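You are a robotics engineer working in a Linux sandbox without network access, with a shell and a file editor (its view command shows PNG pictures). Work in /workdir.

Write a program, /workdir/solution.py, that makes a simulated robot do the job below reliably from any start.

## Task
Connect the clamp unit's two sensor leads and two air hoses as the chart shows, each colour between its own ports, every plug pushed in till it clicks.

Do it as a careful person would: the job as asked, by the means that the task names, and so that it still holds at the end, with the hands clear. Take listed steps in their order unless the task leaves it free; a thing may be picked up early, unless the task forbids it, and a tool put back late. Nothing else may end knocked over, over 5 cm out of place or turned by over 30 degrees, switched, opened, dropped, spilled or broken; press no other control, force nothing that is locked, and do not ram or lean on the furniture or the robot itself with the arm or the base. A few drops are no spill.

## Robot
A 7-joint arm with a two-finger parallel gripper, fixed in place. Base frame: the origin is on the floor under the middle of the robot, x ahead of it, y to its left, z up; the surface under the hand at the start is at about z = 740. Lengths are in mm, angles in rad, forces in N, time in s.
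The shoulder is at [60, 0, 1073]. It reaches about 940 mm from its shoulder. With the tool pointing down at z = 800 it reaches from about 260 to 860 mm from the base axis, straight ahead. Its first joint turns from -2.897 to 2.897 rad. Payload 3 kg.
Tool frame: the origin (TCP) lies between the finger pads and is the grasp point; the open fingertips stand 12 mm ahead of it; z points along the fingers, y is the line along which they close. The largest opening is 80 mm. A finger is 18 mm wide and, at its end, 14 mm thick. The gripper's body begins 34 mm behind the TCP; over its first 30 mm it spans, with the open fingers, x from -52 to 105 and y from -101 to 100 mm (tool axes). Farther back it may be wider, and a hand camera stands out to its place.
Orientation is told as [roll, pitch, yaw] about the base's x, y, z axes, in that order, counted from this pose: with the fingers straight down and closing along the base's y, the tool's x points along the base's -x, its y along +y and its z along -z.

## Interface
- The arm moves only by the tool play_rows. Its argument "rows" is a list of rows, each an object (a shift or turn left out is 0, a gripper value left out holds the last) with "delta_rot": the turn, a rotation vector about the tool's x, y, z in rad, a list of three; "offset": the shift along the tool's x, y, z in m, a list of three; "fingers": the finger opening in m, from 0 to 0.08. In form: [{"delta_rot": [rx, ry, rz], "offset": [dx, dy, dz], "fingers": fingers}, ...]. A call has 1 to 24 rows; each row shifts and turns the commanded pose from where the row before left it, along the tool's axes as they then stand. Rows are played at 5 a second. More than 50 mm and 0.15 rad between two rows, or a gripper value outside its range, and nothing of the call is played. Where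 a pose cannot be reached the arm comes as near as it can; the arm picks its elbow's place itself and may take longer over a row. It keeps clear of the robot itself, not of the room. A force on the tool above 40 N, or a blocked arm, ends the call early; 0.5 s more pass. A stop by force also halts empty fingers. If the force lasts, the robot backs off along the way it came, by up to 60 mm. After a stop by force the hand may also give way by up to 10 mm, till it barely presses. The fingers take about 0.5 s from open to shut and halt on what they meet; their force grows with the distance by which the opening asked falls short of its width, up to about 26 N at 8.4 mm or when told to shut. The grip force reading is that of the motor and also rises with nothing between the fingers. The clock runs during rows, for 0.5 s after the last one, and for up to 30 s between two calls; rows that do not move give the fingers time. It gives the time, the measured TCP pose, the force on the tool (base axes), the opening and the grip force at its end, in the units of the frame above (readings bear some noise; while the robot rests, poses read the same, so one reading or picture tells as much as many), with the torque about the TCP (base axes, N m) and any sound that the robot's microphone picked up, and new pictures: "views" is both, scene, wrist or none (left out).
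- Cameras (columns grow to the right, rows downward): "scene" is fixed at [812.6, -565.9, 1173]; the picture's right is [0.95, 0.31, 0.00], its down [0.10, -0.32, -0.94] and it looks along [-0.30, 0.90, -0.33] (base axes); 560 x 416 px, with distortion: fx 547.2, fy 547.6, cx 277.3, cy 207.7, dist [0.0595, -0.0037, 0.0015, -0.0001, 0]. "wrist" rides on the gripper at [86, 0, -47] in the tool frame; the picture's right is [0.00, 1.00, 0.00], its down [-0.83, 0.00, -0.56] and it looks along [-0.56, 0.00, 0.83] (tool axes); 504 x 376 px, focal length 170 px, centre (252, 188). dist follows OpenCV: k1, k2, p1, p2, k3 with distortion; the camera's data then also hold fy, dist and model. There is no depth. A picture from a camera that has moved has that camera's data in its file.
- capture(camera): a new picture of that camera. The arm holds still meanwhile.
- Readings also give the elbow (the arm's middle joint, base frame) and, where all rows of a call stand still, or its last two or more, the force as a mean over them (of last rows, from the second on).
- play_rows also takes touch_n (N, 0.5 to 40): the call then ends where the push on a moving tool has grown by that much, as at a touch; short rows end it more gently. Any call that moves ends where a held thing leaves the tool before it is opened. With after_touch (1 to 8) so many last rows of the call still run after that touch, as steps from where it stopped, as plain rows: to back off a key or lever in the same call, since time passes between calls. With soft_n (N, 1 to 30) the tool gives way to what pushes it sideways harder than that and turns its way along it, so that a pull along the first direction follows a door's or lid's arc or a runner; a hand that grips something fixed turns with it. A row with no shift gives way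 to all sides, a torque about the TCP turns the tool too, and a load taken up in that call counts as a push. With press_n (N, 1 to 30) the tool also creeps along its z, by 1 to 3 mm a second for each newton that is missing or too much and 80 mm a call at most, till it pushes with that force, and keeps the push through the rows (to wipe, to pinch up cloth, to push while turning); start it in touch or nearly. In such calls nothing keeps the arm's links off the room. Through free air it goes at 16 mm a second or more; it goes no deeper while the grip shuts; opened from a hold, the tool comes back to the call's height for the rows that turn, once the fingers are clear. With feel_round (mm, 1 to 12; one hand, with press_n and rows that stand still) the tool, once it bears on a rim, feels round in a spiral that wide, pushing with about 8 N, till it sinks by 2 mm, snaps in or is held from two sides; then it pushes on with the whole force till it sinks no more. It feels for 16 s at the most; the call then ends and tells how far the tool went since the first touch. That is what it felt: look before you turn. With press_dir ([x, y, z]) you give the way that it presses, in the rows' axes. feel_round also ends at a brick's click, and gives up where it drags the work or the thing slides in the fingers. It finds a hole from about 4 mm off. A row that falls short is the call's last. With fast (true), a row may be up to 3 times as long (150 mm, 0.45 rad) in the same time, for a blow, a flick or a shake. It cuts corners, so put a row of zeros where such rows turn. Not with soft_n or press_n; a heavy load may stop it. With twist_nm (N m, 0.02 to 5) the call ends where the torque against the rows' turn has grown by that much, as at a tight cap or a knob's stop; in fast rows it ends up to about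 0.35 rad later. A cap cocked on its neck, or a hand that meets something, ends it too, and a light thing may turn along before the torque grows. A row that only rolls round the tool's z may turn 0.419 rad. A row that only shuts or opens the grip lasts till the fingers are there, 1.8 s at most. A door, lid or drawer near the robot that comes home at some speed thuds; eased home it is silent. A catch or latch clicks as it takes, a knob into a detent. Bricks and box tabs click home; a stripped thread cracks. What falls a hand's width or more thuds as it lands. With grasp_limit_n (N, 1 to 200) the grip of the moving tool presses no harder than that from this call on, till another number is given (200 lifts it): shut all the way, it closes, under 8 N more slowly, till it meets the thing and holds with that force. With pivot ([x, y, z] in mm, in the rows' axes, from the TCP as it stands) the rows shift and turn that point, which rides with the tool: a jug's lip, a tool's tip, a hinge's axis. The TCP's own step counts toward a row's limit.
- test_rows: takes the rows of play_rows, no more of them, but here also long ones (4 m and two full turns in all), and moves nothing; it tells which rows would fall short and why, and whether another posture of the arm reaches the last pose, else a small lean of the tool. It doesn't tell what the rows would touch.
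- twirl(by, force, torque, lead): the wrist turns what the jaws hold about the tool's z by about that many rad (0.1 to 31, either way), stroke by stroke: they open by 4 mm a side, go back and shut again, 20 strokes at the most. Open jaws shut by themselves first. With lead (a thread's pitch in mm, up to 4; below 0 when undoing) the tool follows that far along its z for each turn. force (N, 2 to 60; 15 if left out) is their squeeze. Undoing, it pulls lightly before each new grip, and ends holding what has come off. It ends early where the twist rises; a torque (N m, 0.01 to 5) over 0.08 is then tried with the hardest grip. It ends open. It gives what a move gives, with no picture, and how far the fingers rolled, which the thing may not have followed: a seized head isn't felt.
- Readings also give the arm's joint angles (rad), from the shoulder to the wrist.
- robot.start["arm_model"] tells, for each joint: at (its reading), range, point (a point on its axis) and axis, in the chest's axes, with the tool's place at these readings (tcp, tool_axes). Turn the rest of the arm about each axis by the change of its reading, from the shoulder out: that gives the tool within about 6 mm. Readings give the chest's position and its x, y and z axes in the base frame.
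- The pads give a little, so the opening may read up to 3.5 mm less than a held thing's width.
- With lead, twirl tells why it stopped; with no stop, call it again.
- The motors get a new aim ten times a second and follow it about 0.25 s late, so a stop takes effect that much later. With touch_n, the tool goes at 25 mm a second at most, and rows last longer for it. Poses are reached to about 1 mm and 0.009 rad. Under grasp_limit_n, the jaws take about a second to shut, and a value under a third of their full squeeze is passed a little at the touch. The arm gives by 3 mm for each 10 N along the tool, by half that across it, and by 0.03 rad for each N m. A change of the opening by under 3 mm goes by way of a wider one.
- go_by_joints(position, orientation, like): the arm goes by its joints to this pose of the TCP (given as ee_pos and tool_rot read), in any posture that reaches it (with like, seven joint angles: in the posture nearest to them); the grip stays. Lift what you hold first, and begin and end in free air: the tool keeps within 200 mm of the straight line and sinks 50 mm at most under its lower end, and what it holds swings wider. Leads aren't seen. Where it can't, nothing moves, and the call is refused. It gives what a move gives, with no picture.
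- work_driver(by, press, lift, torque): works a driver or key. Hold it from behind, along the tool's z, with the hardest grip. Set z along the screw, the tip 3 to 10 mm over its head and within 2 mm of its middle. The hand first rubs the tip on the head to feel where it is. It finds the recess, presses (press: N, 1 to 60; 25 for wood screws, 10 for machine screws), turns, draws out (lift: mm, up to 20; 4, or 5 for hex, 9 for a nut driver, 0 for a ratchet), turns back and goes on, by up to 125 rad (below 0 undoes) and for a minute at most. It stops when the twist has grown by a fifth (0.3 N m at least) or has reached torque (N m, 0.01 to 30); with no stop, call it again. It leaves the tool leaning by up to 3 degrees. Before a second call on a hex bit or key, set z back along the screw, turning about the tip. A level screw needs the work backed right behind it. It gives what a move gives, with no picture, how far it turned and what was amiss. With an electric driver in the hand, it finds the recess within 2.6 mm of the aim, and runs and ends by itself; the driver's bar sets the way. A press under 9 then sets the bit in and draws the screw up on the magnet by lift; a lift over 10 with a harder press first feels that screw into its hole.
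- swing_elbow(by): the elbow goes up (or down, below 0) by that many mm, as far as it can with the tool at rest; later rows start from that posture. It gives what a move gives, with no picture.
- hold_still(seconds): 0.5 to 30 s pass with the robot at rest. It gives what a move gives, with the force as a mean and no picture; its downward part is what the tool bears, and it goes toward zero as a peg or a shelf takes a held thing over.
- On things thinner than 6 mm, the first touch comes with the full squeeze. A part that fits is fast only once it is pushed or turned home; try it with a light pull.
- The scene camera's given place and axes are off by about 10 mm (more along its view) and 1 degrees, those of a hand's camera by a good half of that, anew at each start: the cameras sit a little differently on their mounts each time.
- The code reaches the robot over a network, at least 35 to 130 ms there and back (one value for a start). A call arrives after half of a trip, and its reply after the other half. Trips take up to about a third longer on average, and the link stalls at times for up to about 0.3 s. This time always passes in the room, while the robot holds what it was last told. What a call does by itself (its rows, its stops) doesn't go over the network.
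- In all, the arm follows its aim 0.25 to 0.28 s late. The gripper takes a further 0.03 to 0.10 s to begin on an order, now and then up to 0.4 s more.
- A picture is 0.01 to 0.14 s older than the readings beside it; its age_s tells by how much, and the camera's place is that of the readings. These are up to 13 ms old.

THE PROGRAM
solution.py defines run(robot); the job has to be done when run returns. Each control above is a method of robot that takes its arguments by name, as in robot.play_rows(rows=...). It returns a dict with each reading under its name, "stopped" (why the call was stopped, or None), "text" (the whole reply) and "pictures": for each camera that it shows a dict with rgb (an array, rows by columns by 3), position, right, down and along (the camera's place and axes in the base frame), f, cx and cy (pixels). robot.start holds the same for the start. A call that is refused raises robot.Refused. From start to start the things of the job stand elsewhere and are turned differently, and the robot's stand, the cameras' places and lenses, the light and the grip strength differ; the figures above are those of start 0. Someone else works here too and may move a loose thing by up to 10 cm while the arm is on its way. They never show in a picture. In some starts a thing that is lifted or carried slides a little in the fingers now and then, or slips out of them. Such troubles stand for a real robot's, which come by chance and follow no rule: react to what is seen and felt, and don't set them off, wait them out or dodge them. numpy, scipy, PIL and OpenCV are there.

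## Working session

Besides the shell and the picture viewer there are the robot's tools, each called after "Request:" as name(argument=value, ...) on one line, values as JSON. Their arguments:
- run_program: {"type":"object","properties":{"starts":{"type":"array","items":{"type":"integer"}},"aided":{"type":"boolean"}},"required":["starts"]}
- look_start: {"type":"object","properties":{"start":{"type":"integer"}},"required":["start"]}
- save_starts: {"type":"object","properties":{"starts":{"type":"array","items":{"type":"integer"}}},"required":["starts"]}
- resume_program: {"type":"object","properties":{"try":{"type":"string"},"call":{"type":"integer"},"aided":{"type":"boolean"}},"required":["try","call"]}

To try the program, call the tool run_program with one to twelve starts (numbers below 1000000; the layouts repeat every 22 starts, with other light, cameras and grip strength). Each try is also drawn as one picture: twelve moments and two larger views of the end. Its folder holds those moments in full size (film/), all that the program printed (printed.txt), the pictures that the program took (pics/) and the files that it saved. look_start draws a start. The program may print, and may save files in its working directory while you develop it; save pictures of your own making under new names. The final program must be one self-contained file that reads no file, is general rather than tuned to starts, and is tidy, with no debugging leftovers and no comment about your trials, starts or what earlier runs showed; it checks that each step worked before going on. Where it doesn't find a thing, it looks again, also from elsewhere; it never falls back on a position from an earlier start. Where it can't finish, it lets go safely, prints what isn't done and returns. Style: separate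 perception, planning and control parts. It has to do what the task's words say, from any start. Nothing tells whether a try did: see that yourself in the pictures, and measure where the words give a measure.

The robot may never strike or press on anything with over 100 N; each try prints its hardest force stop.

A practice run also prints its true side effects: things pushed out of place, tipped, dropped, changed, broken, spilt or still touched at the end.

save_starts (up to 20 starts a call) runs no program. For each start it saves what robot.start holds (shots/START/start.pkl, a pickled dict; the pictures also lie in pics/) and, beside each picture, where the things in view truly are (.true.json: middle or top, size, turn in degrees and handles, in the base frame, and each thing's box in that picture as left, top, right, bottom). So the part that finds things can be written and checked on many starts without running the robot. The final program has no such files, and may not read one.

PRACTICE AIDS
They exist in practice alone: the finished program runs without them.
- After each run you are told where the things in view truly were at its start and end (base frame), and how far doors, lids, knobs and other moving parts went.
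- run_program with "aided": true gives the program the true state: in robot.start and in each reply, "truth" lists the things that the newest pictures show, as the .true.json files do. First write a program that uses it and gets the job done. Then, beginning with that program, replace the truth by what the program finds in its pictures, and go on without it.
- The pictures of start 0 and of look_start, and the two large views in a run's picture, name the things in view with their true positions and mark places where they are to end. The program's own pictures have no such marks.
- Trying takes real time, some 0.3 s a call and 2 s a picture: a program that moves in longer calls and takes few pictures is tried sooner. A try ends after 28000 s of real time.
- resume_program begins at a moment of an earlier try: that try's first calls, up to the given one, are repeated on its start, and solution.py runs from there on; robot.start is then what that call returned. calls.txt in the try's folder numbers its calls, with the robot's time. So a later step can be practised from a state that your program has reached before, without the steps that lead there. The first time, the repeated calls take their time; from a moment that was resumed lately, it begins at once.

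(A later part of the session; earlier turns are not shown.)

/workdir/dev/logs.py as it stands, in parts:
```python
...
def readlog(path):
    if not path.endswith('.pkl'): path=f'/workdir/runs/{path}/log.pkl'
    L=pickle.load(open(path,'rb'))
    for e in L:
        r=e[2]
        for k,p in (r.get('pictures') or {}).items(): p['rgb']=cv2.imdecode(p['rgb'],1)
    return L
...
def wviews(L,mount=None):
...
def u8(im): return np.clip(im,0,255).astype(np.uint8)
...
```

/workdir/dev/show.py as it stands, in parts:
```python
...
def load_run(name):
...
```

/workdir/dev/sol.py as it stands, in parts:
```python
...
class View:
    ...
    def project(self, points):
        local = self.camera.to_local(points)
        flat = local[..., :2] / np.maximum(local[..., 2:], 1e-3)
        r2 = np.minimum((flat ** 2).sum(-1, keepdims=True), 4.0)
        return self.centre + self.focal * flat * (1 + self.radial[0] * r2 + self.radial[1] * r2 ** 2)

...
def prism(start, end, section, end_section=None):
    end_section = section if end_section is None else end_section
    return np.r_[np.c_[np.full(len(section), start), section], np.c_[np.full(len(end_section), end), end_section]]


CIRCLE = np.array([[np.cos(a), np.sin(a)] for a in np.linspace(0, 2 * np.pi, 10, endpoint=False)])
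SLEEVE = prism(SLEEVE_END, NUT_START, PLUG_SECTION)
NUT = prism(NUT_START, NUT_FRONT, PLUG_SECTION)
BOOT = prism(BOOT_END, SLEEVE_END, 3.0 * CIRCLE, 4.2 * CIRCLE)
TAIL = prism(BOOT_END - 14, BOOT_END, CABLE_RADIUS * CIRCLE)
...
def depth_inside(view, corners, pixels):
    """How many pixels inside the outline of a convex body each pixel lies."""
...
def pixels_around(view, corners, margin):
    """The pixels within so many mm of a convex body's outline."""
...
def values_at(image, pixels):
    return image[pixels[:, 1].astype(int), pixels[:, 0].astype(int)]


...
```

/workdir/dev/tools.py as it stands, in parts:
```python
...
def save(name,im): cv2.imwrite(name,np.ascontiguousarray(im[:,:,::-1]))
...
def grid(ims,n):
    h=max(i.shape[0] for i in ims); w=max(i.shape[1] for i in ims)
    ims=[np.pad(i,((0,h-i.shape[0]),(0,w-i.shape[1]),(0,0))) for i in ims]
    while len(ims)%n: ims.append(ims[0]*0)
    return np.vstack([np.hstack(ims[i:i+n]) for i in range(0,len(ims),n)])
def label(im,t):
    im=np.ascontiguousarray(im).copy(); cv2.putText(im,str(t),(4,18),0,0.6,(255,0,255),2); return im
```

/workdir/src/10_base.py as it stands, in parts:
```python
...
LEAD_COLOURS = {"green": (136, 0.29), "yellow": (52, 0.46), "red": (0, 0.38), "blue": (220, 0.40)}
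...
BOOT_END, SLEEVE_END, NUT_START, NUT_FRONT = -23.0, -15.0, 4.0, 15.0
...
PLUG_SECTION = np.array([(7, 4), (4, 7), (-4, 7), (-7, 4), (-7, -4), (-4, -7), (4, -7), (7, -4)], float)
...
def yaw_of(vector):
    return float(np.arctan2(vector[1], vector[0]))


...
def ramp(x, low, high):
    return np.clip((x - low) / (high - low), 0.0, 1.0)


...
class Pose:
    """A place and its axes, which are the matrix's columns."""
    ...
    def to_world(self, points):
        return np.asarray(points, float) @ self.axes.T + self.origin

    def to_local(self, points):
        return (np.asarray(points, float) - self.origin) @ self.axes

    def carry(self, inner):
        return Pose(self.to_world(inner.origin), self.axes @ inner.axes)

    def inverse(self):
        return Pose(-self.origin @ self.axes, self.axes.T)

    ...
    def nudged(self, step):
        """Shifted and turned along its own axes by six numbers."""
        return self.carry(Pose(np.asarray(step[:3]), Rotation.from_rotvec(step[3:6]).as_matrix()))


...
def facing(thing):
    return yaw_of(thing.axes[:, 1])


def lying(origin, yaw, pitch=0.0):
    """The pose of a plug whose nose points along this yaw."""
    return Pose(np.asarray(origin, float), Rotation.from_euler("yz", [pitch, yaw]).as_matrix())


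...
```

View /workdir/v/a.png

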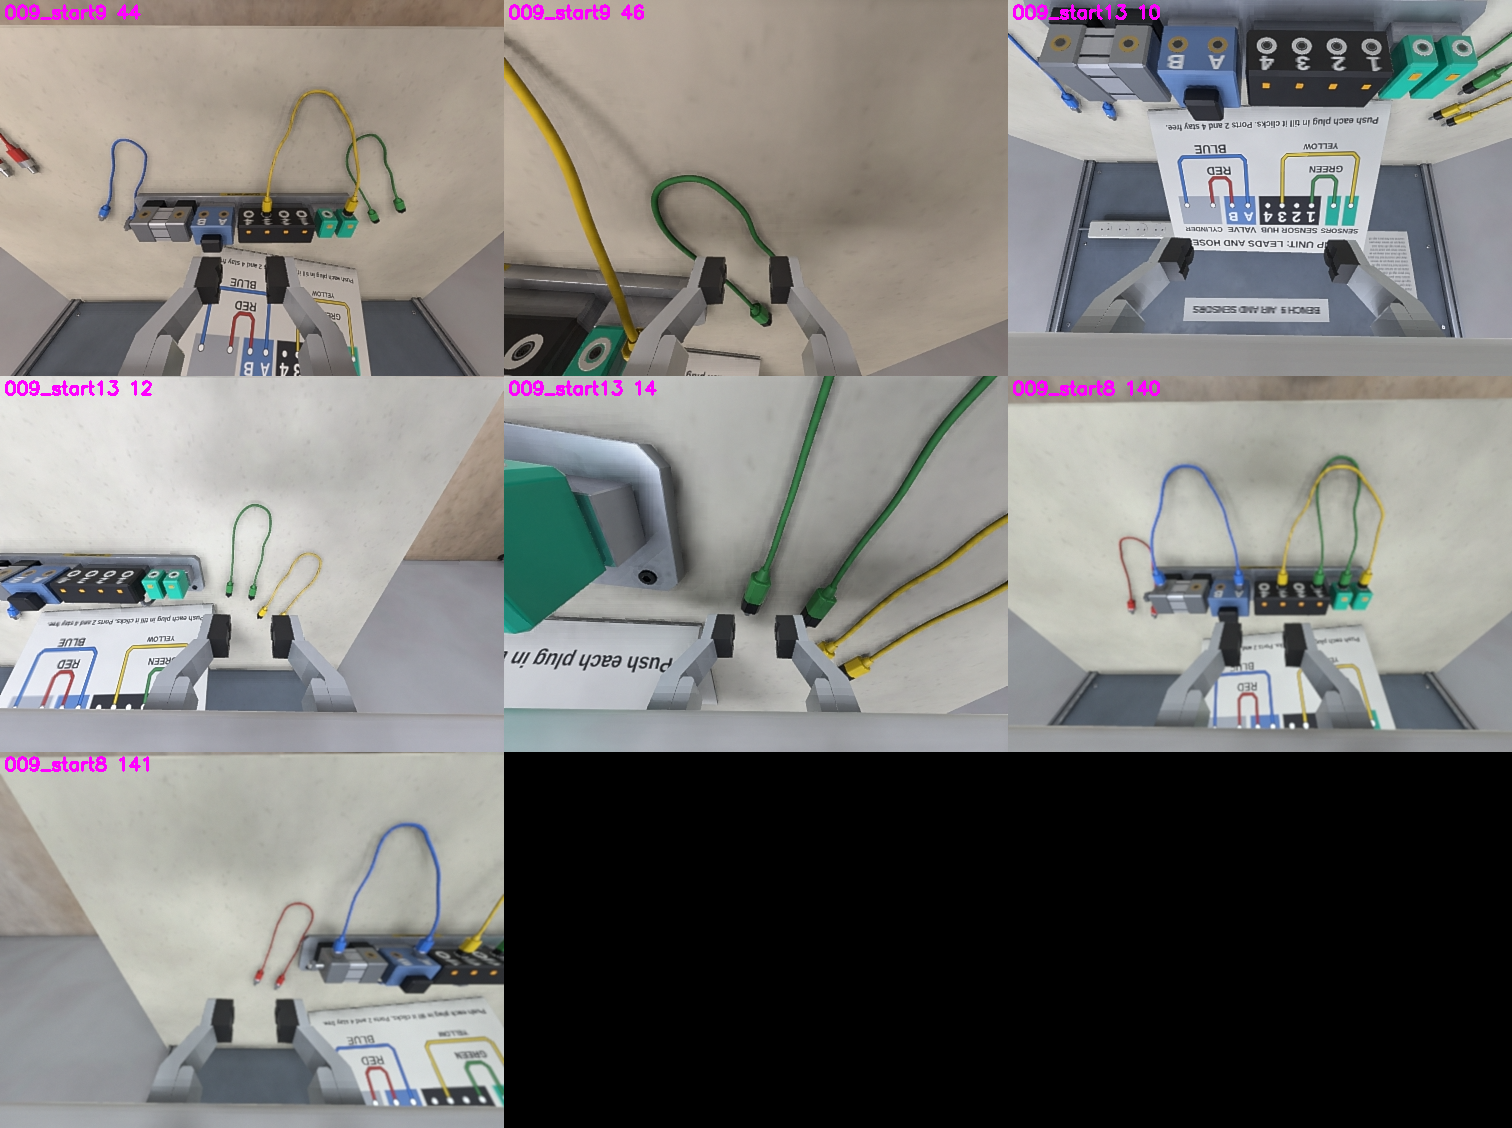

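```bash
cd /workdir/dev && cat > slips.py <<'E'
from show import *
def true_held(v,colour):
    c=[t for t in v.truth or [] if t['name'].startswith(colour) and 'plug' in t['name']]
    if not c: return None
    t=min(c,key=lambda t:np.linalg.norm(np.array(t['centre'])-v.tool.origin))
    return v.tool.to_local(t['centre'])+[2.5 if 'air' in t['name'] else 1,0,0],t
if __name__=='__main__':
  for name in sys.argv[1:]:
    name=os.path.basename(name.rstrip('/'))
    L,K,mount,site=load_run(name); V={v.call:v for v in wviews(L,mount)}
    out=[]
    for i,w,val in K:
        if w=='hold' and i in V:
            r=true_held(V[i],val[0])
            if r is None: out.append(f'{i}:?'); continue
            d=r[0]-val[1].origin
            if np.abs(d[[0,2]]).max()>1.7 or r[1].get('tilt')not in(90,89,91): out.append(f"{i}:{val[0][0]}{d[[0,2]].round(1).tolist()} t{r[1].get('tilt')}")
    ch=[t for e in L for t in e[2].get('truth') or [] if t['name']=='wiring chart']
    mid=site.chart.to_world([0,96.5,0])
    print(name,'chart',site.unit.to_local(site.chart.origin)[:2].round(),site.chart.to_local(ch[0]['centre'])[:2].round(),round(np.degrees(facing(site.chart))-90-ch[0]['yaw'],1),'|',' '.join(out))
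E
python3 slips.py ../runs/008* ../runs/009*; python3 - <<'E'
from show import *
L,K,mount,site=load_run('009_start9'); print(L[50][2]['text'][:900])
E
```

```text
008_start0 chart [231. 137.] [-0. 93.] 3.5 | 
009_start1 chart [218. 153.] [-0. 86.] 4.3 | 97:y[1.9, -0.1] t90 99:y[1.7, -0.0] t90 190:r[-9.3, -0.0] t90 192:r[-9.3, -0.2] t90
009_start13 chart [165. 138.] [ 2. 97.] -1.0 | 40:y[2.3, -2.2] t90 42:y[2.2, -1.5] t89 105:r[-2.5, -0.2] t91 107:r[-1.9, -0.7] t91 146:b[-1.7, 0.5] t90
009_start16 chart [231. 162.] [ 2. 96.] -0.4 | 21:g[-0.1, -0.4] t94 37:g[1.7, -0.2] t91 109:y[1.2, 0.7] t92 125:y[1.4, 1.2] t93 226:r[-1.7, -0.2] t90
009_start19 chart [129. 204.] [ 2. 88.] 2.6 | 63:y[1.0, 0.0] t95
009_start3 chart [246. 200.] [ 2. 92.] 1.0 | 35:y[1.8, -1.3] t91 37:y[2.5, -1.6] t90 53:g[0.0, -0.7] t93
009_start6 chart [268. 187.] [ 3. 98.] -1.2 | 21:y[0.8, 0.1] t95 110:b[-3.4, 0.6] t90 112:b[-3.1, 0.2] t90 164:r[-2.3, -0.0] t90
009_start8 chart [129. 206.] [ 0. 93.] 1.6 | 45:g[5.0, -3.8] t88 47:g[4.5, -3.9] t88
009_start9 chart [ 79. 203.] [ 2. 86.] 2.0 | 98:g[1.6, 2.0] t96
time: 138.4
ee_pos: [398.0, 591.7, 752.4]
tool_rot: [0.0, 0.001, 0.949]
wrist_force: [-0.4, -0.2, 1.1]
mean force: [-0.57, -1.81, 4.62]
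torque: [0.04, -0.02, 0.04]
grip_width: 12.1
finger_force: 0.1
joint angles: [1.196, 0.878, -0.159, 1.614, 0.199, 0.665, -0.014]
elbow: [182.0, 270.9, 1214.0]
joints allow a turn about the tool's z of: [2.443, -4.189]
chest position: [0.0, -0.1, 1073.0]
chest axes: [[1.0, 0.0, 0.0], [0.0, 1.0, 0.0], [0.0, 0.0, 1.0]]
stops so far: 1, the hardest at 40 N
stopped in row 1: the force on the tool passed its limit at 40 N (the readings are from after the stop); the commanded pose is now the measured one
```

```bash
cd /workdir/dev && python3 - <<'E'
from show import *
ims=[]
for name,idx in (('009_start1',(184,185,186,190,192)),('009_start8',(38,40,45,47)),('009_start16',(21,109,228)),('009_start3',(21,53,110,112)),('008_start0',(96,53))):
    L,K,mount,site=load_run(name)
    for v in wviews(L,mount):
        if v.call in idx:
            hold=any(i==v.call and w=='hold' for i,w,_ in K)
            ims.append(label(up(u8(v.rgb)[130:230,202:302] if hold else u8(v.rgb)[160:260,202:302],4),f'{name[4:]} {v.call}'))
save('v/a.png',grid(ims,5))
E
sed -n '/^18[0-9] /p;/^19[0-9] /p' ../runs/009_start1/notes.txt | cut -c1-140; sed -n '/^[34][0-9] /p' ../runs/009_start8/notes.txt | cut -c1-140
```

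```text
183 ends colour=red at=['(292,-97,-14d)'] covered=0 step=Grasp cost=30.00
185 close off=[-0.8,0.1,0.0] turn=-0.01 cost=0.00
189 grip short=-0.00 width=13.20
190 hold quality=0.85 held=[-3.8,0.0,7.1] seen=[-21.0,-0.0,11.5] tip=-14.66 width=13.20
192 hold quality=0.85 held=[-3.8,0.0,7.1] seen=[-20.2,0.0,9.4] tip=-43.25 width=13.20
194 push out=9.05 clicked=True miss=[-9.1,-0.2,0.6]
195 pull free=False moved=-0.00
199 end real=575.22 cpu=44.66 sim=519.70
34 pinch short=3.30 width=2.60 at=(-61,-74,15d) to=(-60,-174,-14d)
38 ends colour=green at=['(-88,-138,51d)'] covered=0 step=Grasp cost=0.00
40 close off=[-1.0,0.4,0.0] turn=-0.01 cost=146.97
44 grip short=1.70 width=13.30
45 hold quality=0.87 held=[-3.6,0.0,8.9] seen=[-2.0,0.0,6.4] tip=4.61 width=13.30
47 hold quality=0.90 held=[-3.6,0.0,8.9] seen=[-1.0,0.0,5.2] tip=0.81 width=13.30
49 push out=-2.23 clicked=False miss=[2.2,-0.0,-2.8]
```

View /workdir/v/a.png

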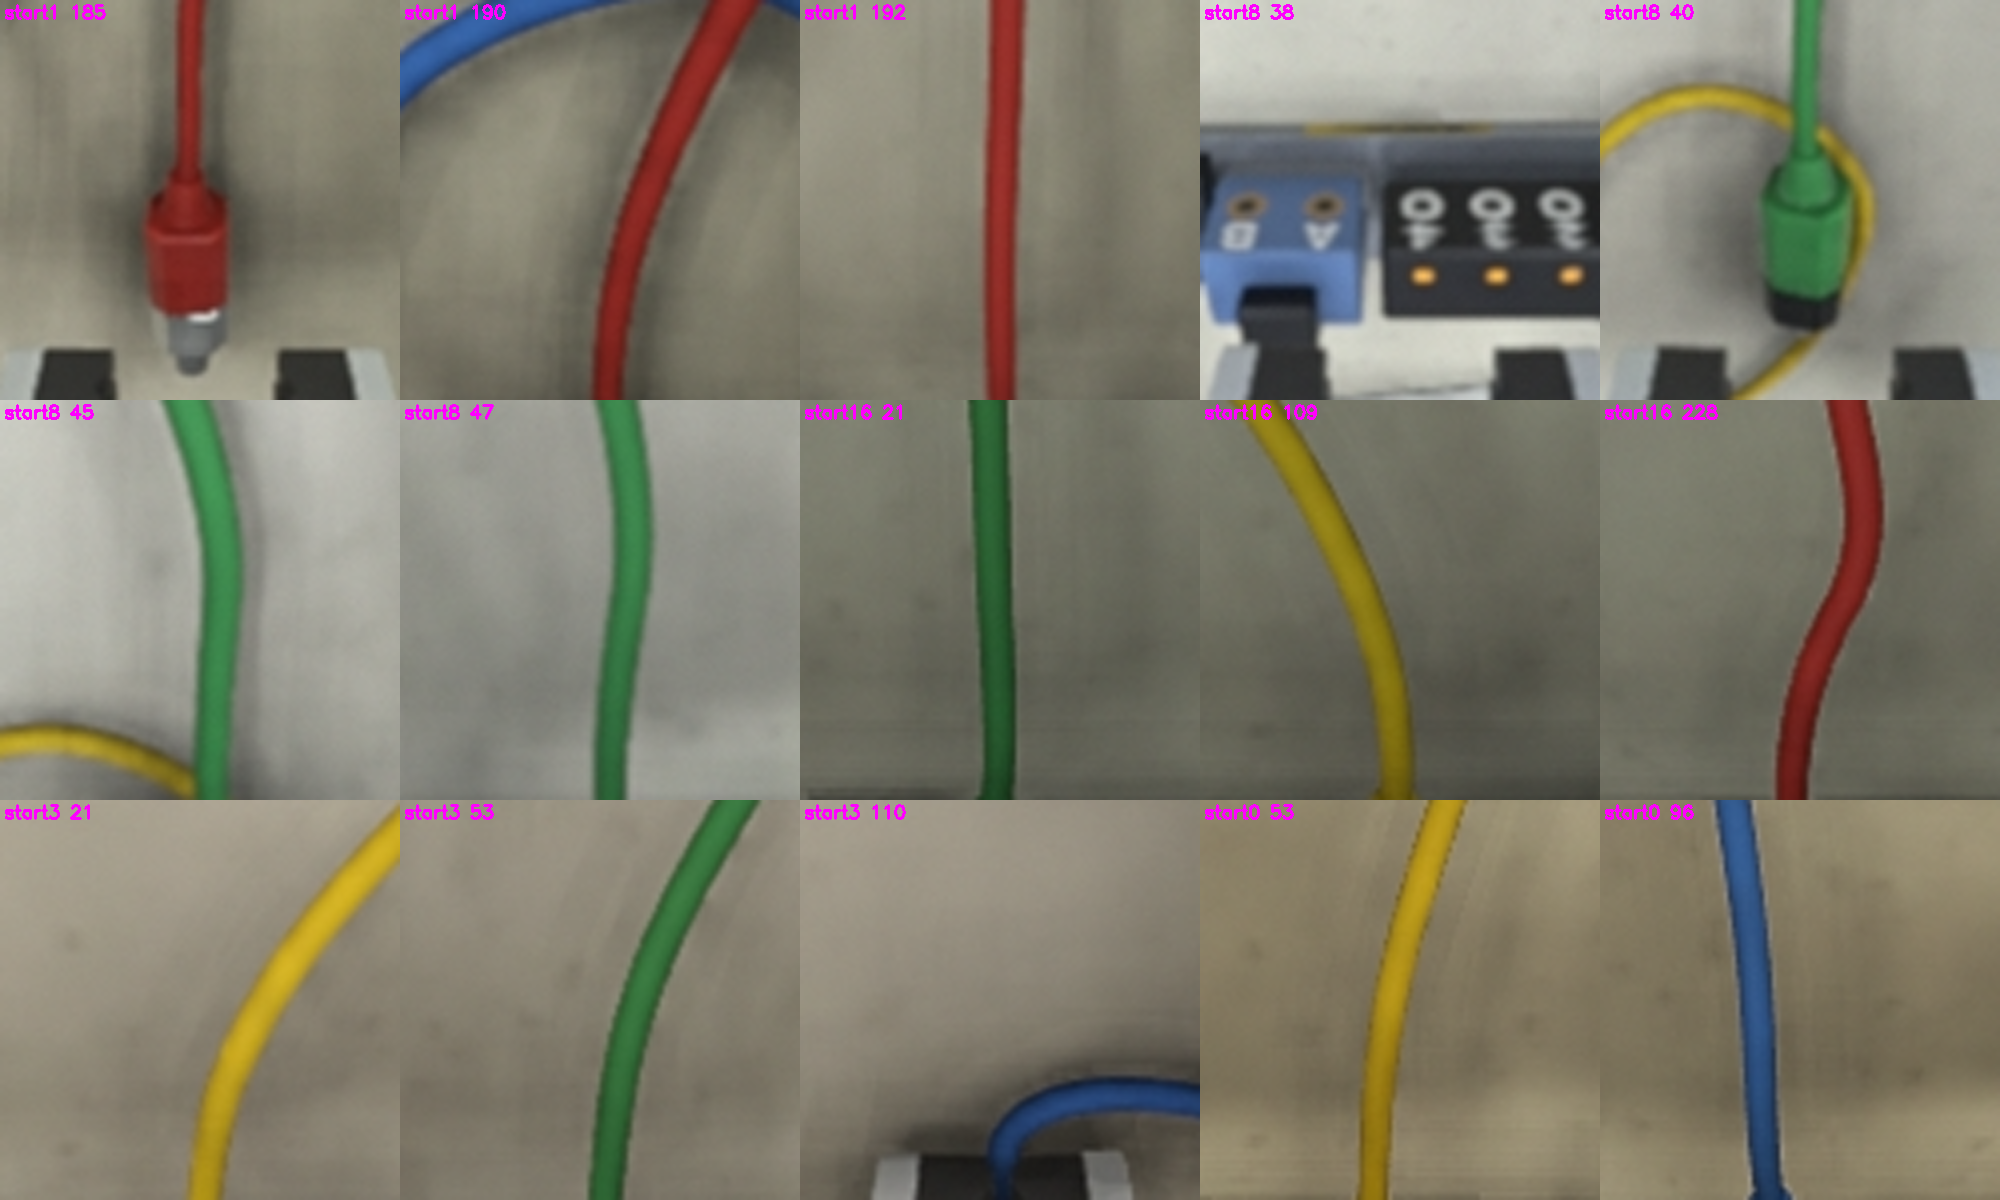

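```bash
cd /workdir/dev && python3 - <<'E'
from show import *
ims=[]
for name,idx in (('009_start1',(174,190,192)),('009_start8',(45,47)),('009_start16',(21,109,228)),('009_start3',(21,53,123,149)),('008_start0',(96,53,122))):
    L,K,mount,site=load_run(name)
    for v in wviews(L,mount):
        if v.call in idx:
            ims.append(label(up(u8(v.rgb)[215:295,212:292],5),f'{name[4:]} {v.call}'))
save('v/a.png',grid(ims,5))
E
python3 show.py c 009_start1 185 190; python3 show.py c 009_start8 47 51
```

```text
185 ['look_closely', 'take'] {'touch_n': 8} 4 [ 290.2 -100.6   -8.8] F [-0.7  0.1 -0.1] 24.3  
186 ['descend', 'take'] {'touch_n': 6} 1 [ 291.5 -101.9  -14.2] F [-0.4 -0.3 -0.2] 24.3  
187 ['descend', 'take'] {'touch_n': 5} 5 [ 291.1 -102.1  -29.9] F [-0.2 -0.4 -0.2] 24.3  
188 ['descend', 'take'] {'touch_n': 5} 3 [ 291.7 -101.8  -38. ] F [ 0.1 -0.3  0.5] 24.3  
189 ['set_fingers', 'take'] {} 4 [ 291.7 -101.8  -37.9] F [-0.5  0.4 -0.8] 13.2  
190 ['check_hold', 'take'] {} 3 [ 291.7 -101.8  -37.9] F [-0.5 -0.1 -0.7] 13.2  
47 ['check_hold', 'insert'] {'touch_n': 8} 3 [ 34.  -46.8   7.8] F [ 0.2 -0.5 -0.5] 13.3  
48 ['insert'] {'touch_n': 6} 4 [ 33.3 -32.2   9.1] F [ 0.4  0.2 -0.2] 13.3  
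49 ['insert', '<module>'] {'touch_n': 16} 10 [ 34.  -16.3   6.1] F [-3.4 -8.8 -2.9] 13.2  
50 ['insert', '<module>'] {'press_n': 15, 'feel_round': 6} 4 [ 34.2 -14.6   6.1] F [ 0.5 -1.5 -1.1] 13.2 snap stopped in row 4: it sank and bears again, or is held from t
51 ['insert', '<module>'] {'touch_n': 6} 7 [ 34.1 -14.7   6.1] F [ 0.1  0.1 -0.7] 13.2  stopped in row 4: the force on the tool changed by as much a
```

View /workdir/v/a.png

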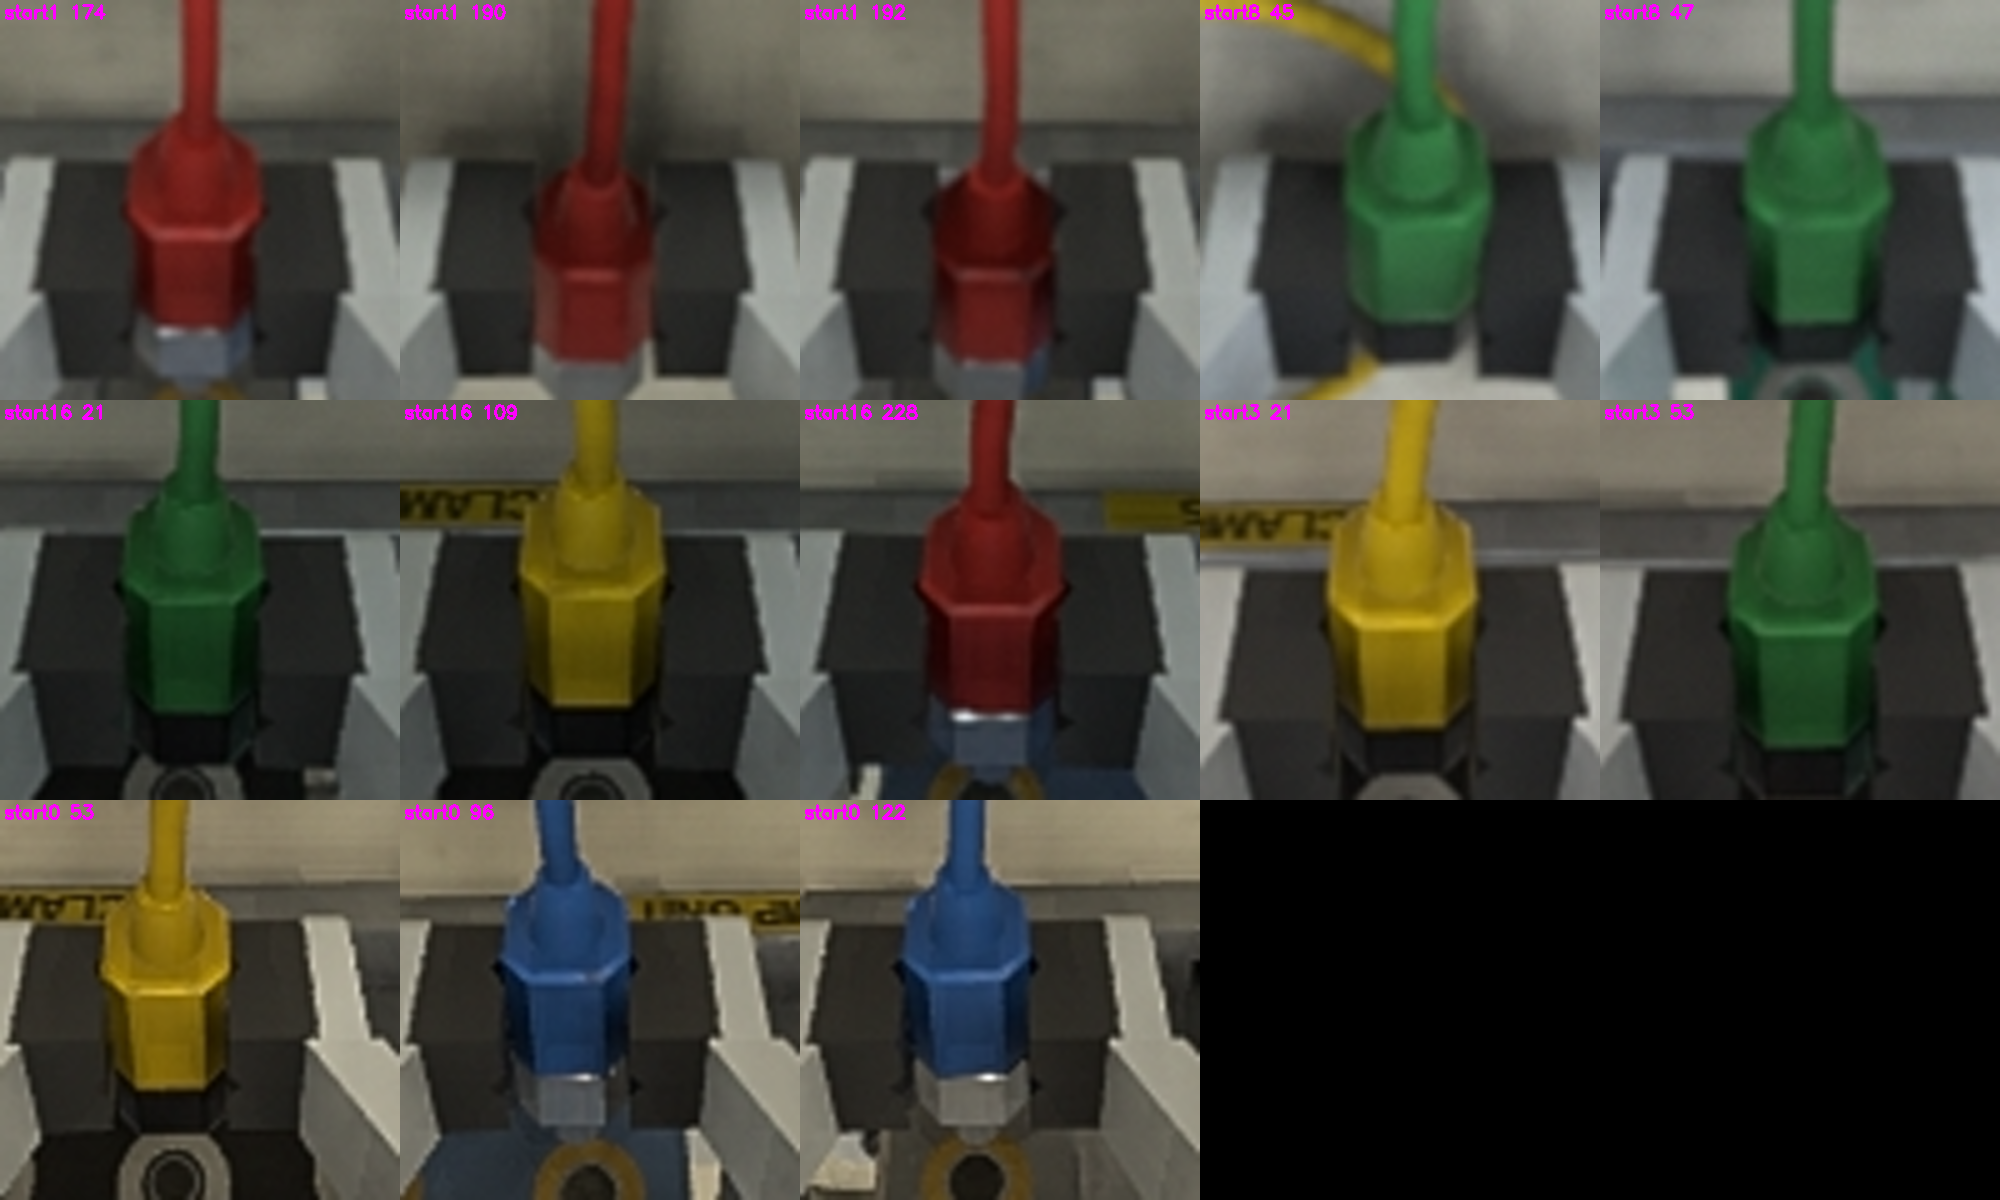

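```bash
cd /workdir/dev && cat > moved.py <<'E'
from show import *
for name in sys.argv[1:]:
    name=os.path.basename(name.rstrip('/'))
    L=readlog(name); last={}; out=[]; touched=set()
    for i,e in enumerate(L):
        r=e[2]
        if 'ee_pos' in r and r['ee_pos'][2]<775: low=i
        for t in r.get('truth') or []:
            if 'plug' in t['name']: continue
            c=np.array(t['centre']); n=t['name']
            if n in last and np.linalg.norm(c-last[n][1])>8 and n not in touched:
                # was the hand low near it in between?
                near=any('ee_pos' in x[2] and x[2]['ee_pos'][2]<775 and np.linalg.norm(np.array(x[2]['ee_pos'])-last[n][1])<190 for x in L[last[n][0]:i+1])
                touched.add(n)
                if not near: out.append(f"{n} {last[n][0]}->{i} {(c-last[n][1]).round()}")
            last[n]=(i,c)
    print(name,out, {str(e[2].get('heard')) for e in L})
E
python3 moved.py ../runs/008* ../runs/009*; python3 - <<'E'
from show import *
L,K,mount,site=load_run('009_start1')
for i in range(181,191):
    r=L[i][2]
    print(i,[(site.unit.to_local(t['centre']).round().tolist(),t['yaw']) for t in r.get('truth') or [] if t['name']=='red air plug'])
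E
```

```text
008_start0 [] {'None', 'snap'}
009_start1 [] {'pop', 'None', 'snap'}
009_start13 [] {'None', 'snap'}
009_start16 [] {'pop', 'None', 'snap'}
009_start19 [] {'None', 'snap'}
009_start3 [] {'None', 'snap'}
009_start6 [] {'None', 'snap'}
009_start8 [] {'None', 'snap'}
009_start9 [] {'None', 'snap'}
181 [([244.0, -12.0, 0.0], -45.0), ([293.0, -95.0, -45.0], -59.0)]
182 [([244.0, -12.0, 0.0], -45.0), ([293.0, -95.0, -45.0], -58.0)]
183 [([244.0, -12.0, 0.0], -45.0), ([293.0, -95.0, -45.0], -58.0)]
184 [([244.0, -12.0, 0.0], -45.0), ([293.0, -95.0, -45.0], -58.0)]
185 [([244.0, -12.0, 0.0], -45.0), ([293.0, -95.0, -45.0], -58.0)]
186 [([244.0, -12.0, 0.0], -45.0), ([293.0, -95.0, -45.0], -58.0)]
187 [([244.0, -12.0, 0.0], -45.0), ([293.0, -95.0, -45.0], -58.0)]
188 [([244.0, -12.0, 0.0], -45.0), ([301.0, -89.0, -45.0], -67.0)]
189 [([244.0, -12.0, 0.0], -45.0), ([296.0, -87.0, -45.0], -61.0)]
190 [([244.0, -12.0, 0.0], -45.0), ([296.0, -87.0, -45.0], -61.0)]
```

```bash
cd /workdir/dev && cat > t_hold.py <<'E'
from slips import *
import time
def faces():
    S=PLUG_SECTION; F=[]
    side=lambda a,b,k: prism(a,b,S[[k,(k+1)%8]])
    for k in (0,1,2): F.append(side(NUT_START,NUT_FRONT,k))
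    for k in (0,1,2): F.append(side(SLEEVE_END,NUT_START,k))
    F.append(prism(SLEEVE_END,SLEEVE_END,S)); F.append(BOOT)
    return F
FACES=faces()
def shading_fit(view,guess,spread,soft=1.0,w=1.0,start=None):
    hull=np.r_[SLEEVE,NUT]
    spread=np.array(spread,float)
    def pose(x): return guess.nudged([x[0]*spread[0],x[3]*0.5,x[1]*spread[1],0,x[2]*spread[2],0])
    x=np.zeros(4) if start is None else start
    for it in range(2):
        p=pose(x)
        pixels=pixels_around(view,p.to_world(hull),1.5)
        pixels=pixels[depth_inside(view,p.to_world(TAIL*[1,1.6,1.6]),pixels)<0]
        seen=values_at(view.rgb,pixels); seen=seen/np.percentile(seen.max(1),80)
        mid=view.project(p.to_world([-5,0,0])); d=pixels-mid
        sector=np.floor((np.arctan2(d[:,0],d[:,1])/(2*np.pi)+0.5)*10+0.5).astype(int)%10
        back=np.eye(10)[sector]
        def res(x):
            q=pose(x); lay=back
            for f in FACES:
                c=ramp(depth_inside(view,q.to_world(f),pixels),-soft,soft)[:,None]
                lay=np.c_[lay*(1-c),c]
            col=np.linalg.solve(lay.T@lay+0.01*np.eye(lay.shape[1]),lay.T@seen)
            return np.r_[(lay@col-seen).ravel()*8*w,x]
        r=least_squares(lambda y:res(y-1),x+1,diff_step=0.01,loss='soft_l1',max_nfev=20,xtol=1e-3,ftol=1e-4); x=r.x-1
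    return pose(x),float(np.sqrt(np.mean((r.fun[:-4]/8/w)**2)))
def samples(names):
    out=[]
    for name in names:
        L,K,mount,site=load_run(name); V={v.call:v for v in wviews(L,mount)}
        for i,w,val in K:
            if w=='hold' and i in V and V[i].tool.origin[2]>780:
                r=true_held(V[i],val[0])
                if r: out.append((name,i,V[i],val[0],val[1],r[0],r[1],site))
    return out
if __name__=='__main__':
    S=samples([os.path.basename(p) for p in glob.glob('../runs/00[89]*')]); E=[]
    t0=time.time()
    for name,i,v,c,held,tr,t,site in S:
        p,rms=shading_fit(v,v.tool.carry(held),(4,2,0.1))
        h=v.tool.inverse().carry(p); tip=np.degrees(np.arcsin(p.axes[2,0]))
        e=np.r_[h.origin-tr,tip,t['tilt']-90,rms]; E.append(e)
        if abs(e[0])>2.5 or abs(e[2])>1.5 or abs(e[4])>2: print(name,i,c,e.round(2),(held.origin-tr).round(1))
    E=np.array(E); print(len(E),(time.time()-t0)/len(E)); print(E.mean(0).round(2),E.std(0).round(2))
    for c in LEAD_COLOURS: m=[s[3]==c for s in S]; print(c,E[m].mean(0).round(2),E[m].std(0).round(2))
E
python3 t_hold.py
```

```text
009_start13 42 yellow [-3.29 -0.08  1.14 -1.24 -1.    0.13] [-2.2 -0.2  1.5]
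009_start3 37 yellow [-3.8  -0.02  1.82  0.28  0.    0.11] [-2.5 -0.   1.6]
009_start3 53 green [-0.61  0.17  0.81  0.03  3.    0.11] [-0.  -0.   0.7]
009_start3 139 red [-2.17 -0.16  2.01 -4.13  1.    0.11] [ 0.6 -0.3  0.3]
009_start9 98 green [-1.52  0.64  0.16  0.26  6.    0.13] [-1.6  0.4 -2. ]
009_start9 178 red [-2.67  0.58  1.56 -1.55  0.    0.15] [0.7 0.5 0.5]
009_start1 158 red [-2.44  0.31  1.7  -2.65  0.    0.08] [ 1.1 -0.2  0.1]
009_start1 174 red [-1.58  0.54  1.71 -2.82 -1.    0.1 ] [1.3 0.  0.5]
009_start1 192 red [-38.53   0.74  27.14  12.3    0.     0.11] [9.3 0.2 0.2]
009_start19 63 yellow [-1.88  0.53  1.66  0.57  5.    0.1 ] [-1.   0.2 -0. ]
009_start19 79 yellow [-3.17  0.49  2.61 -2.07  0.    0.09] [1.2 0.2 0.9]
009_start19 122 blue [-1.79  0.72  1.54 -0.83  0.    0.13] [-0.1  0.4  1.1]
009_start19 138 red [-2.18  0.54  2.44 -2.84  0.    0.11] [1.6 0.3 0.7]
009_start16 21 green [-2.13  0.36  1.24  1.34  4.    0.12] [ 0.1 -0.4  0.4]
009_start16 125 yellow [-2.63  0.19  1.92 -7.06  3.    0.1 ] [-1.4 -0.5 -1.2]
009_start16 228 red [-2.07  0.94  1.57 -2.14  0.    0.15] [1.5 0.2 0.6]
009_start16 255 red [-1.36  0.75  1.76 -2.39  0.    0.12] [1.3 0.  0.7]
009_start6 21 yellow [-1.73  0.6   0.8  -5.22  5.    0.1 ] [-0.8  0.4 -0.1]
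009_start6 112 blue [-2.42 -0.01  1.5  -1.15  0.    0.16] [ 3.1 -0.2 -0.2]
009_start6 148 red [-2.54  0.2   0.79 -1.97  0.    0.18] [-0.1  0.  -0.3]
71 0.33088647479742345
[-1.89  0.33  1.2  -2.01  0.51  0.12] [4.45 0.41 3.17 2.27 1.37 0.03]
green [-1.26  0.41  0.71 -2.22  0.79  0.12] [0.57 0.38 0.48 1.62 1.79 0.02]
yellow [-1.5   0.31  0.81 -2.92  0.74  0.1 ] [1.02 0.41 0.72 1.74 1.74 0.01]
red [-3.99  0.36  2.88 -0.83  0.35  0.13] [8.65 0.42 6.09 3.49 0.59 0.03]
blue [-0.88  0.25  0.47 -1.93  0.06  0.13] [0.57 0.4  0.68 0.81 0.43 0.03]
```

```bash
cd /workdir/dev && python3 - <<'E'
from t_hold import *
ims=[]
for name,idx in (('009_start9',(96,98)),('009_start19',(61,63)),('009_start6',(19,21)),('009_start16',(19,21,123,125))):
    L,K,mount,site=load_run(name)
    for v in wviews(L,mount):
        if v.call in idx:
            c,held=[val for i,w,val in K if w=='hold' and i==v.call][0]
            tr,t=true_held(v,c); print(name,v.call,tr.round(1),t['tilt'],t['foot_top_z'],t['centre'],t['size'],np.degrees(np.arcsin(v.tool.axes[2,0])).round(1),v.opening)
            ims.append(label(up(u8(v.rgb)[215:295,212:292],5),f'{name[4:]} {v.call}'))
save('v/a.png',grid(ims[0::2]+ims[1::2],5))
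E
```

```text
009_start9 96 [-1.7 -0.3  6.3] 90 [740.0, 754.0] [319.0, 662.0, 747.0] [14.0, 14.0, 48.0] 0.1 13.4
009_start9 98 [-1.4 -0.4  8.3] 96 [782.0, 801.0] [492.0, 555.0, 791.0] [14.0, 14.0, 48.0] -0.2 13.3
009_start19 61 [-2.1 -0.1  7.3] 91 [740.0, 755.0] [277.0, 604.0, 747.0] [14.0, 14.0, 48.0] -0.2 13.3
009_start19 63 [-2.6 -0.2  7.6] 95 [783.0, 801.0] [427.0, 482.0, 792.0] [14.0, 14.0, 48.0] 0.0 13.2
009_start6 19 [-2.3 -0.1  8.2] 90 [740.0, 755.0] [340.0, 457.0, 748.0] [14.0, 14.0, 48.0] 0.3 13.8
009_start6 21 [-2.7 -0.4  8.7] 95 [784.0, 802.0] [532.0, 305.0, 793.0] [14.0, 14.0, 48.0] 0.1 13.8
009_start16 19 [-4.2  0.3  7.2] 90 [740.0, 754.0] [339.0, 542.0, 747.0] [14.0, 14.0, 48.0] 0.1 13.2
009_start16 21 [-4.6  0.4  6.9] 94 [784.0, 801.0] [418.0, 491.0, 793.0] [14.0, 14.0, 48.0] -0.4 13.1
009_start16 123 [-2.2 -0.1  9.6] 91 [740.0, 755.0] [287.0, 395.0, 747.0] [14.0, 14.0, 48.0] -0.2 13.5
009_start16 125 [-2.   0.5 11. ] 93 [781.0, 798.0] [362.0, 544.0, 790.0] [14.0, 14.0, 48.0] -0.1 13.2
```

View /workdir/v/a.png

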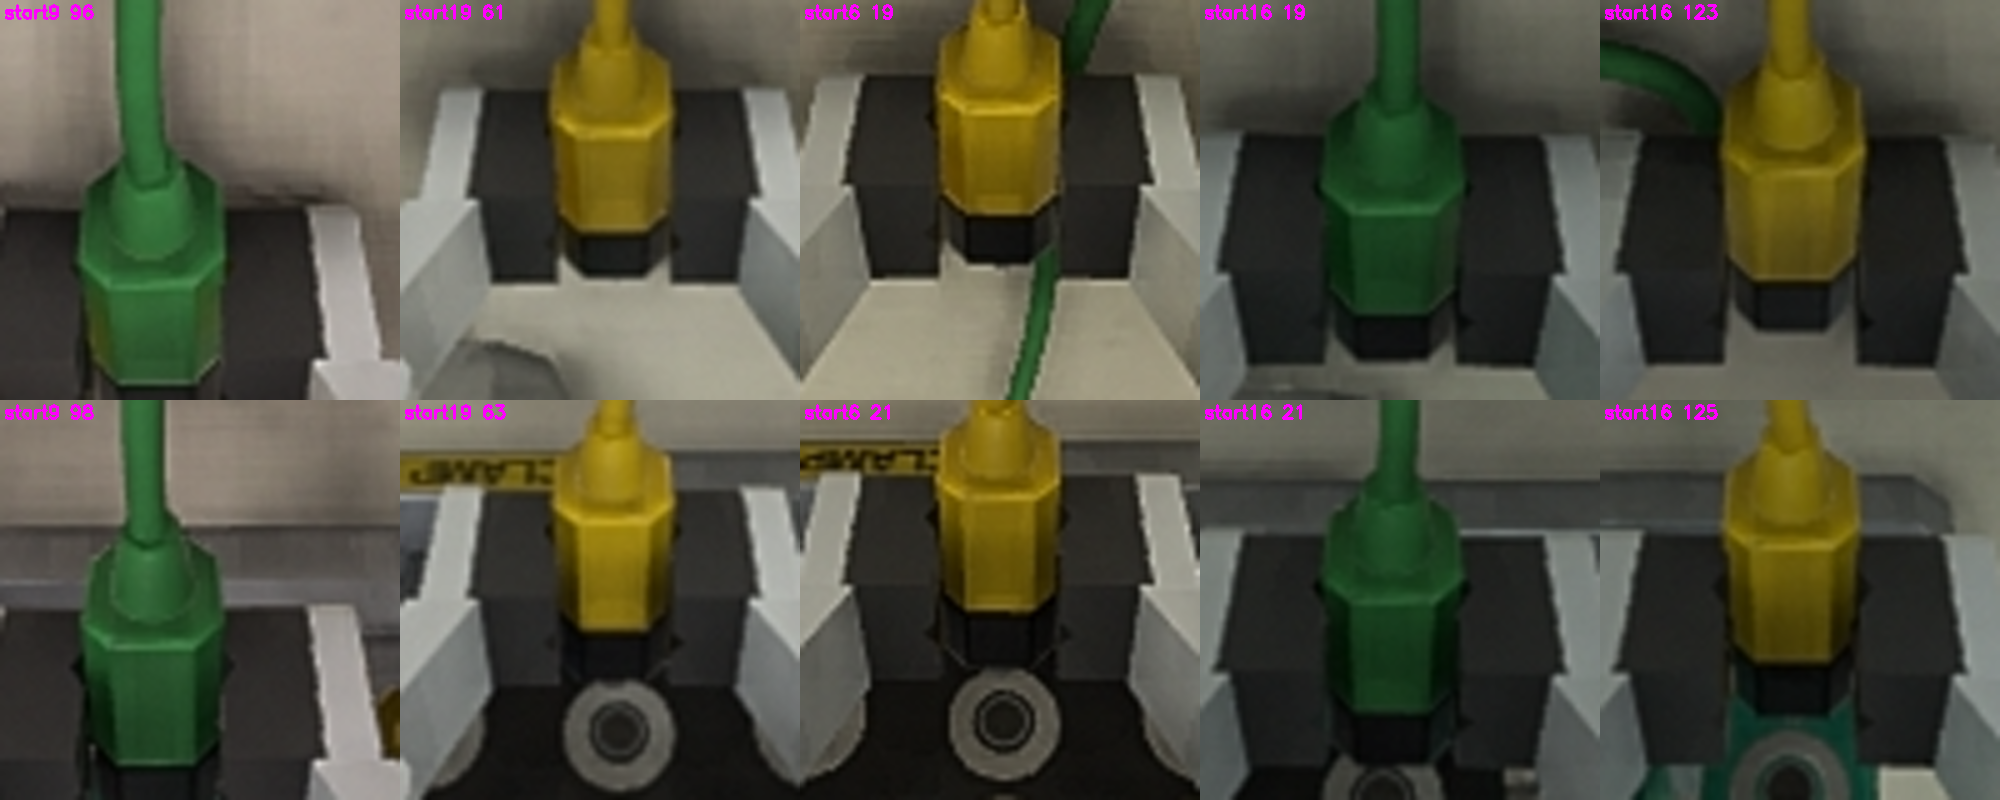

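```bash
cd /workdir/dev && cat > t_dims.py <<'E'
from t_hold import *
import t_hold
def mk(d):
    w,t,rear,front,nf,ns,b0,b1,bl=d
    S=np.array([(w,t),(t,w),(-t,w),(-w,t),(-w,-t),(-t,-w),(t,-w),(w,-t)])
    F=[prism(front,nf,S[[k,k+1]]*ns) for k in range(3)]+[prism(rear,front,S[[k,k+1]]) for k in range(3)]
    return F+[prism(rear,rear,S),prism(bl,rear,b0*CIRCLE,b1*CIRCLE)]
S=[s for s in samples([os.path.basename(p) for p in glob.glob('../runs/00[89]*')]) if s[6]['tilt']==90][::2]
D=[]
for name,i,v,c,held,tr,t,site in S:
    g=v.tool.carry(Pose(tr*[1,0,1],held.axes)); g=lying(g.origin,yaw_of(g.axes[:,0]))
    p=g; pixels=pixels_around(v,p.to_world(np.r_[SLEEVE,NUT]),1.5)
    pixels=pixels[depth_inside(v,p.to_world(TAIL*[1,1.6,1.6]),pixels)<0]
    seen=values_at(v.rgb,pixels); seen=seen/np.percentile(seen.max(1),80)
    d=pixels-v.project(p.to_world([-5,0,0]))
    back=np.eye(10)[np.floor((np.arctan2(d[:,0],d[:,1])/(2*np.pi)+0.5)*10+0.5).astype(int)%10]
    D.append((v,g,pixels,seen,back))
def one(F,d,x):
    v,g,pixels,seen,back=d; q=g.nudged([x[0],x[1],x[2],0,0,0]); lay=back
    for f in F:
        c=ramp(depth_inside(v,q.to_world(f),pixels),-1,1)[:,None]; lay=np.c_[lay*(1-c),c]
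    col=np.linalg.solve(lay.T@lay+0.01*np.eye(lay.shape[1]),lay.T@seen)
    return (lay@col-seen).ravel()*8
dims=np.array([7,4,-15,4,15,1,3,4.2,-23.]); X=np.zeros((len(D),3))
for it in range(4):
    F=mk(dims)
    for k,d in enumerate(D):
        X[k]=least_squares(lambda y:np.r_[one(F,d,y-5),(y-5)*[6,1,6]],X[k]+5,diff_step=0.01,loss='soft_l1',max_nfev=8).x-5
    m=X.mean(0); X[:,[0,2]]-=m[[0,2]]
    r=least_squares(lambda e:np.concatenate([one(mk(e),d,x) for d,x in zip(D,X)]),dims,diff_step=0.005,loss='soft_l1',max_nfev=6); dims=r.x
    print(m.round(2),X.std(0).round(2),dims.round(2),round(r.cost))
E
python3 t_dims.py
```

```text
[ 2.05  0.26 -1.18] [0.95 0.28 0.67] [   7.05    4.06  -13.9     3.09   14.6     0.98   -3.05    2.43 -151.73] 26536
[-0.02  0.32 -0.02] [0.54 0.26 0.42] [   7.05    4.08  -13.91    2.96   14.45    0.99   -6.41    2.14 -103.71] 25910
[-0.01  0.32  0.01] [0.5  0.25 0.44] [  7.05   4.08 -13.9    2.94  14.44   0.99  -5.41   2.13 -80.34] 25902
[ 0.02  0.32 -0.01] [0.52 0.25 0.45] [  7.05   4.08 -13.89   2.93  14.45   0.99  -4.32   2.12 -58.52] 25897
```

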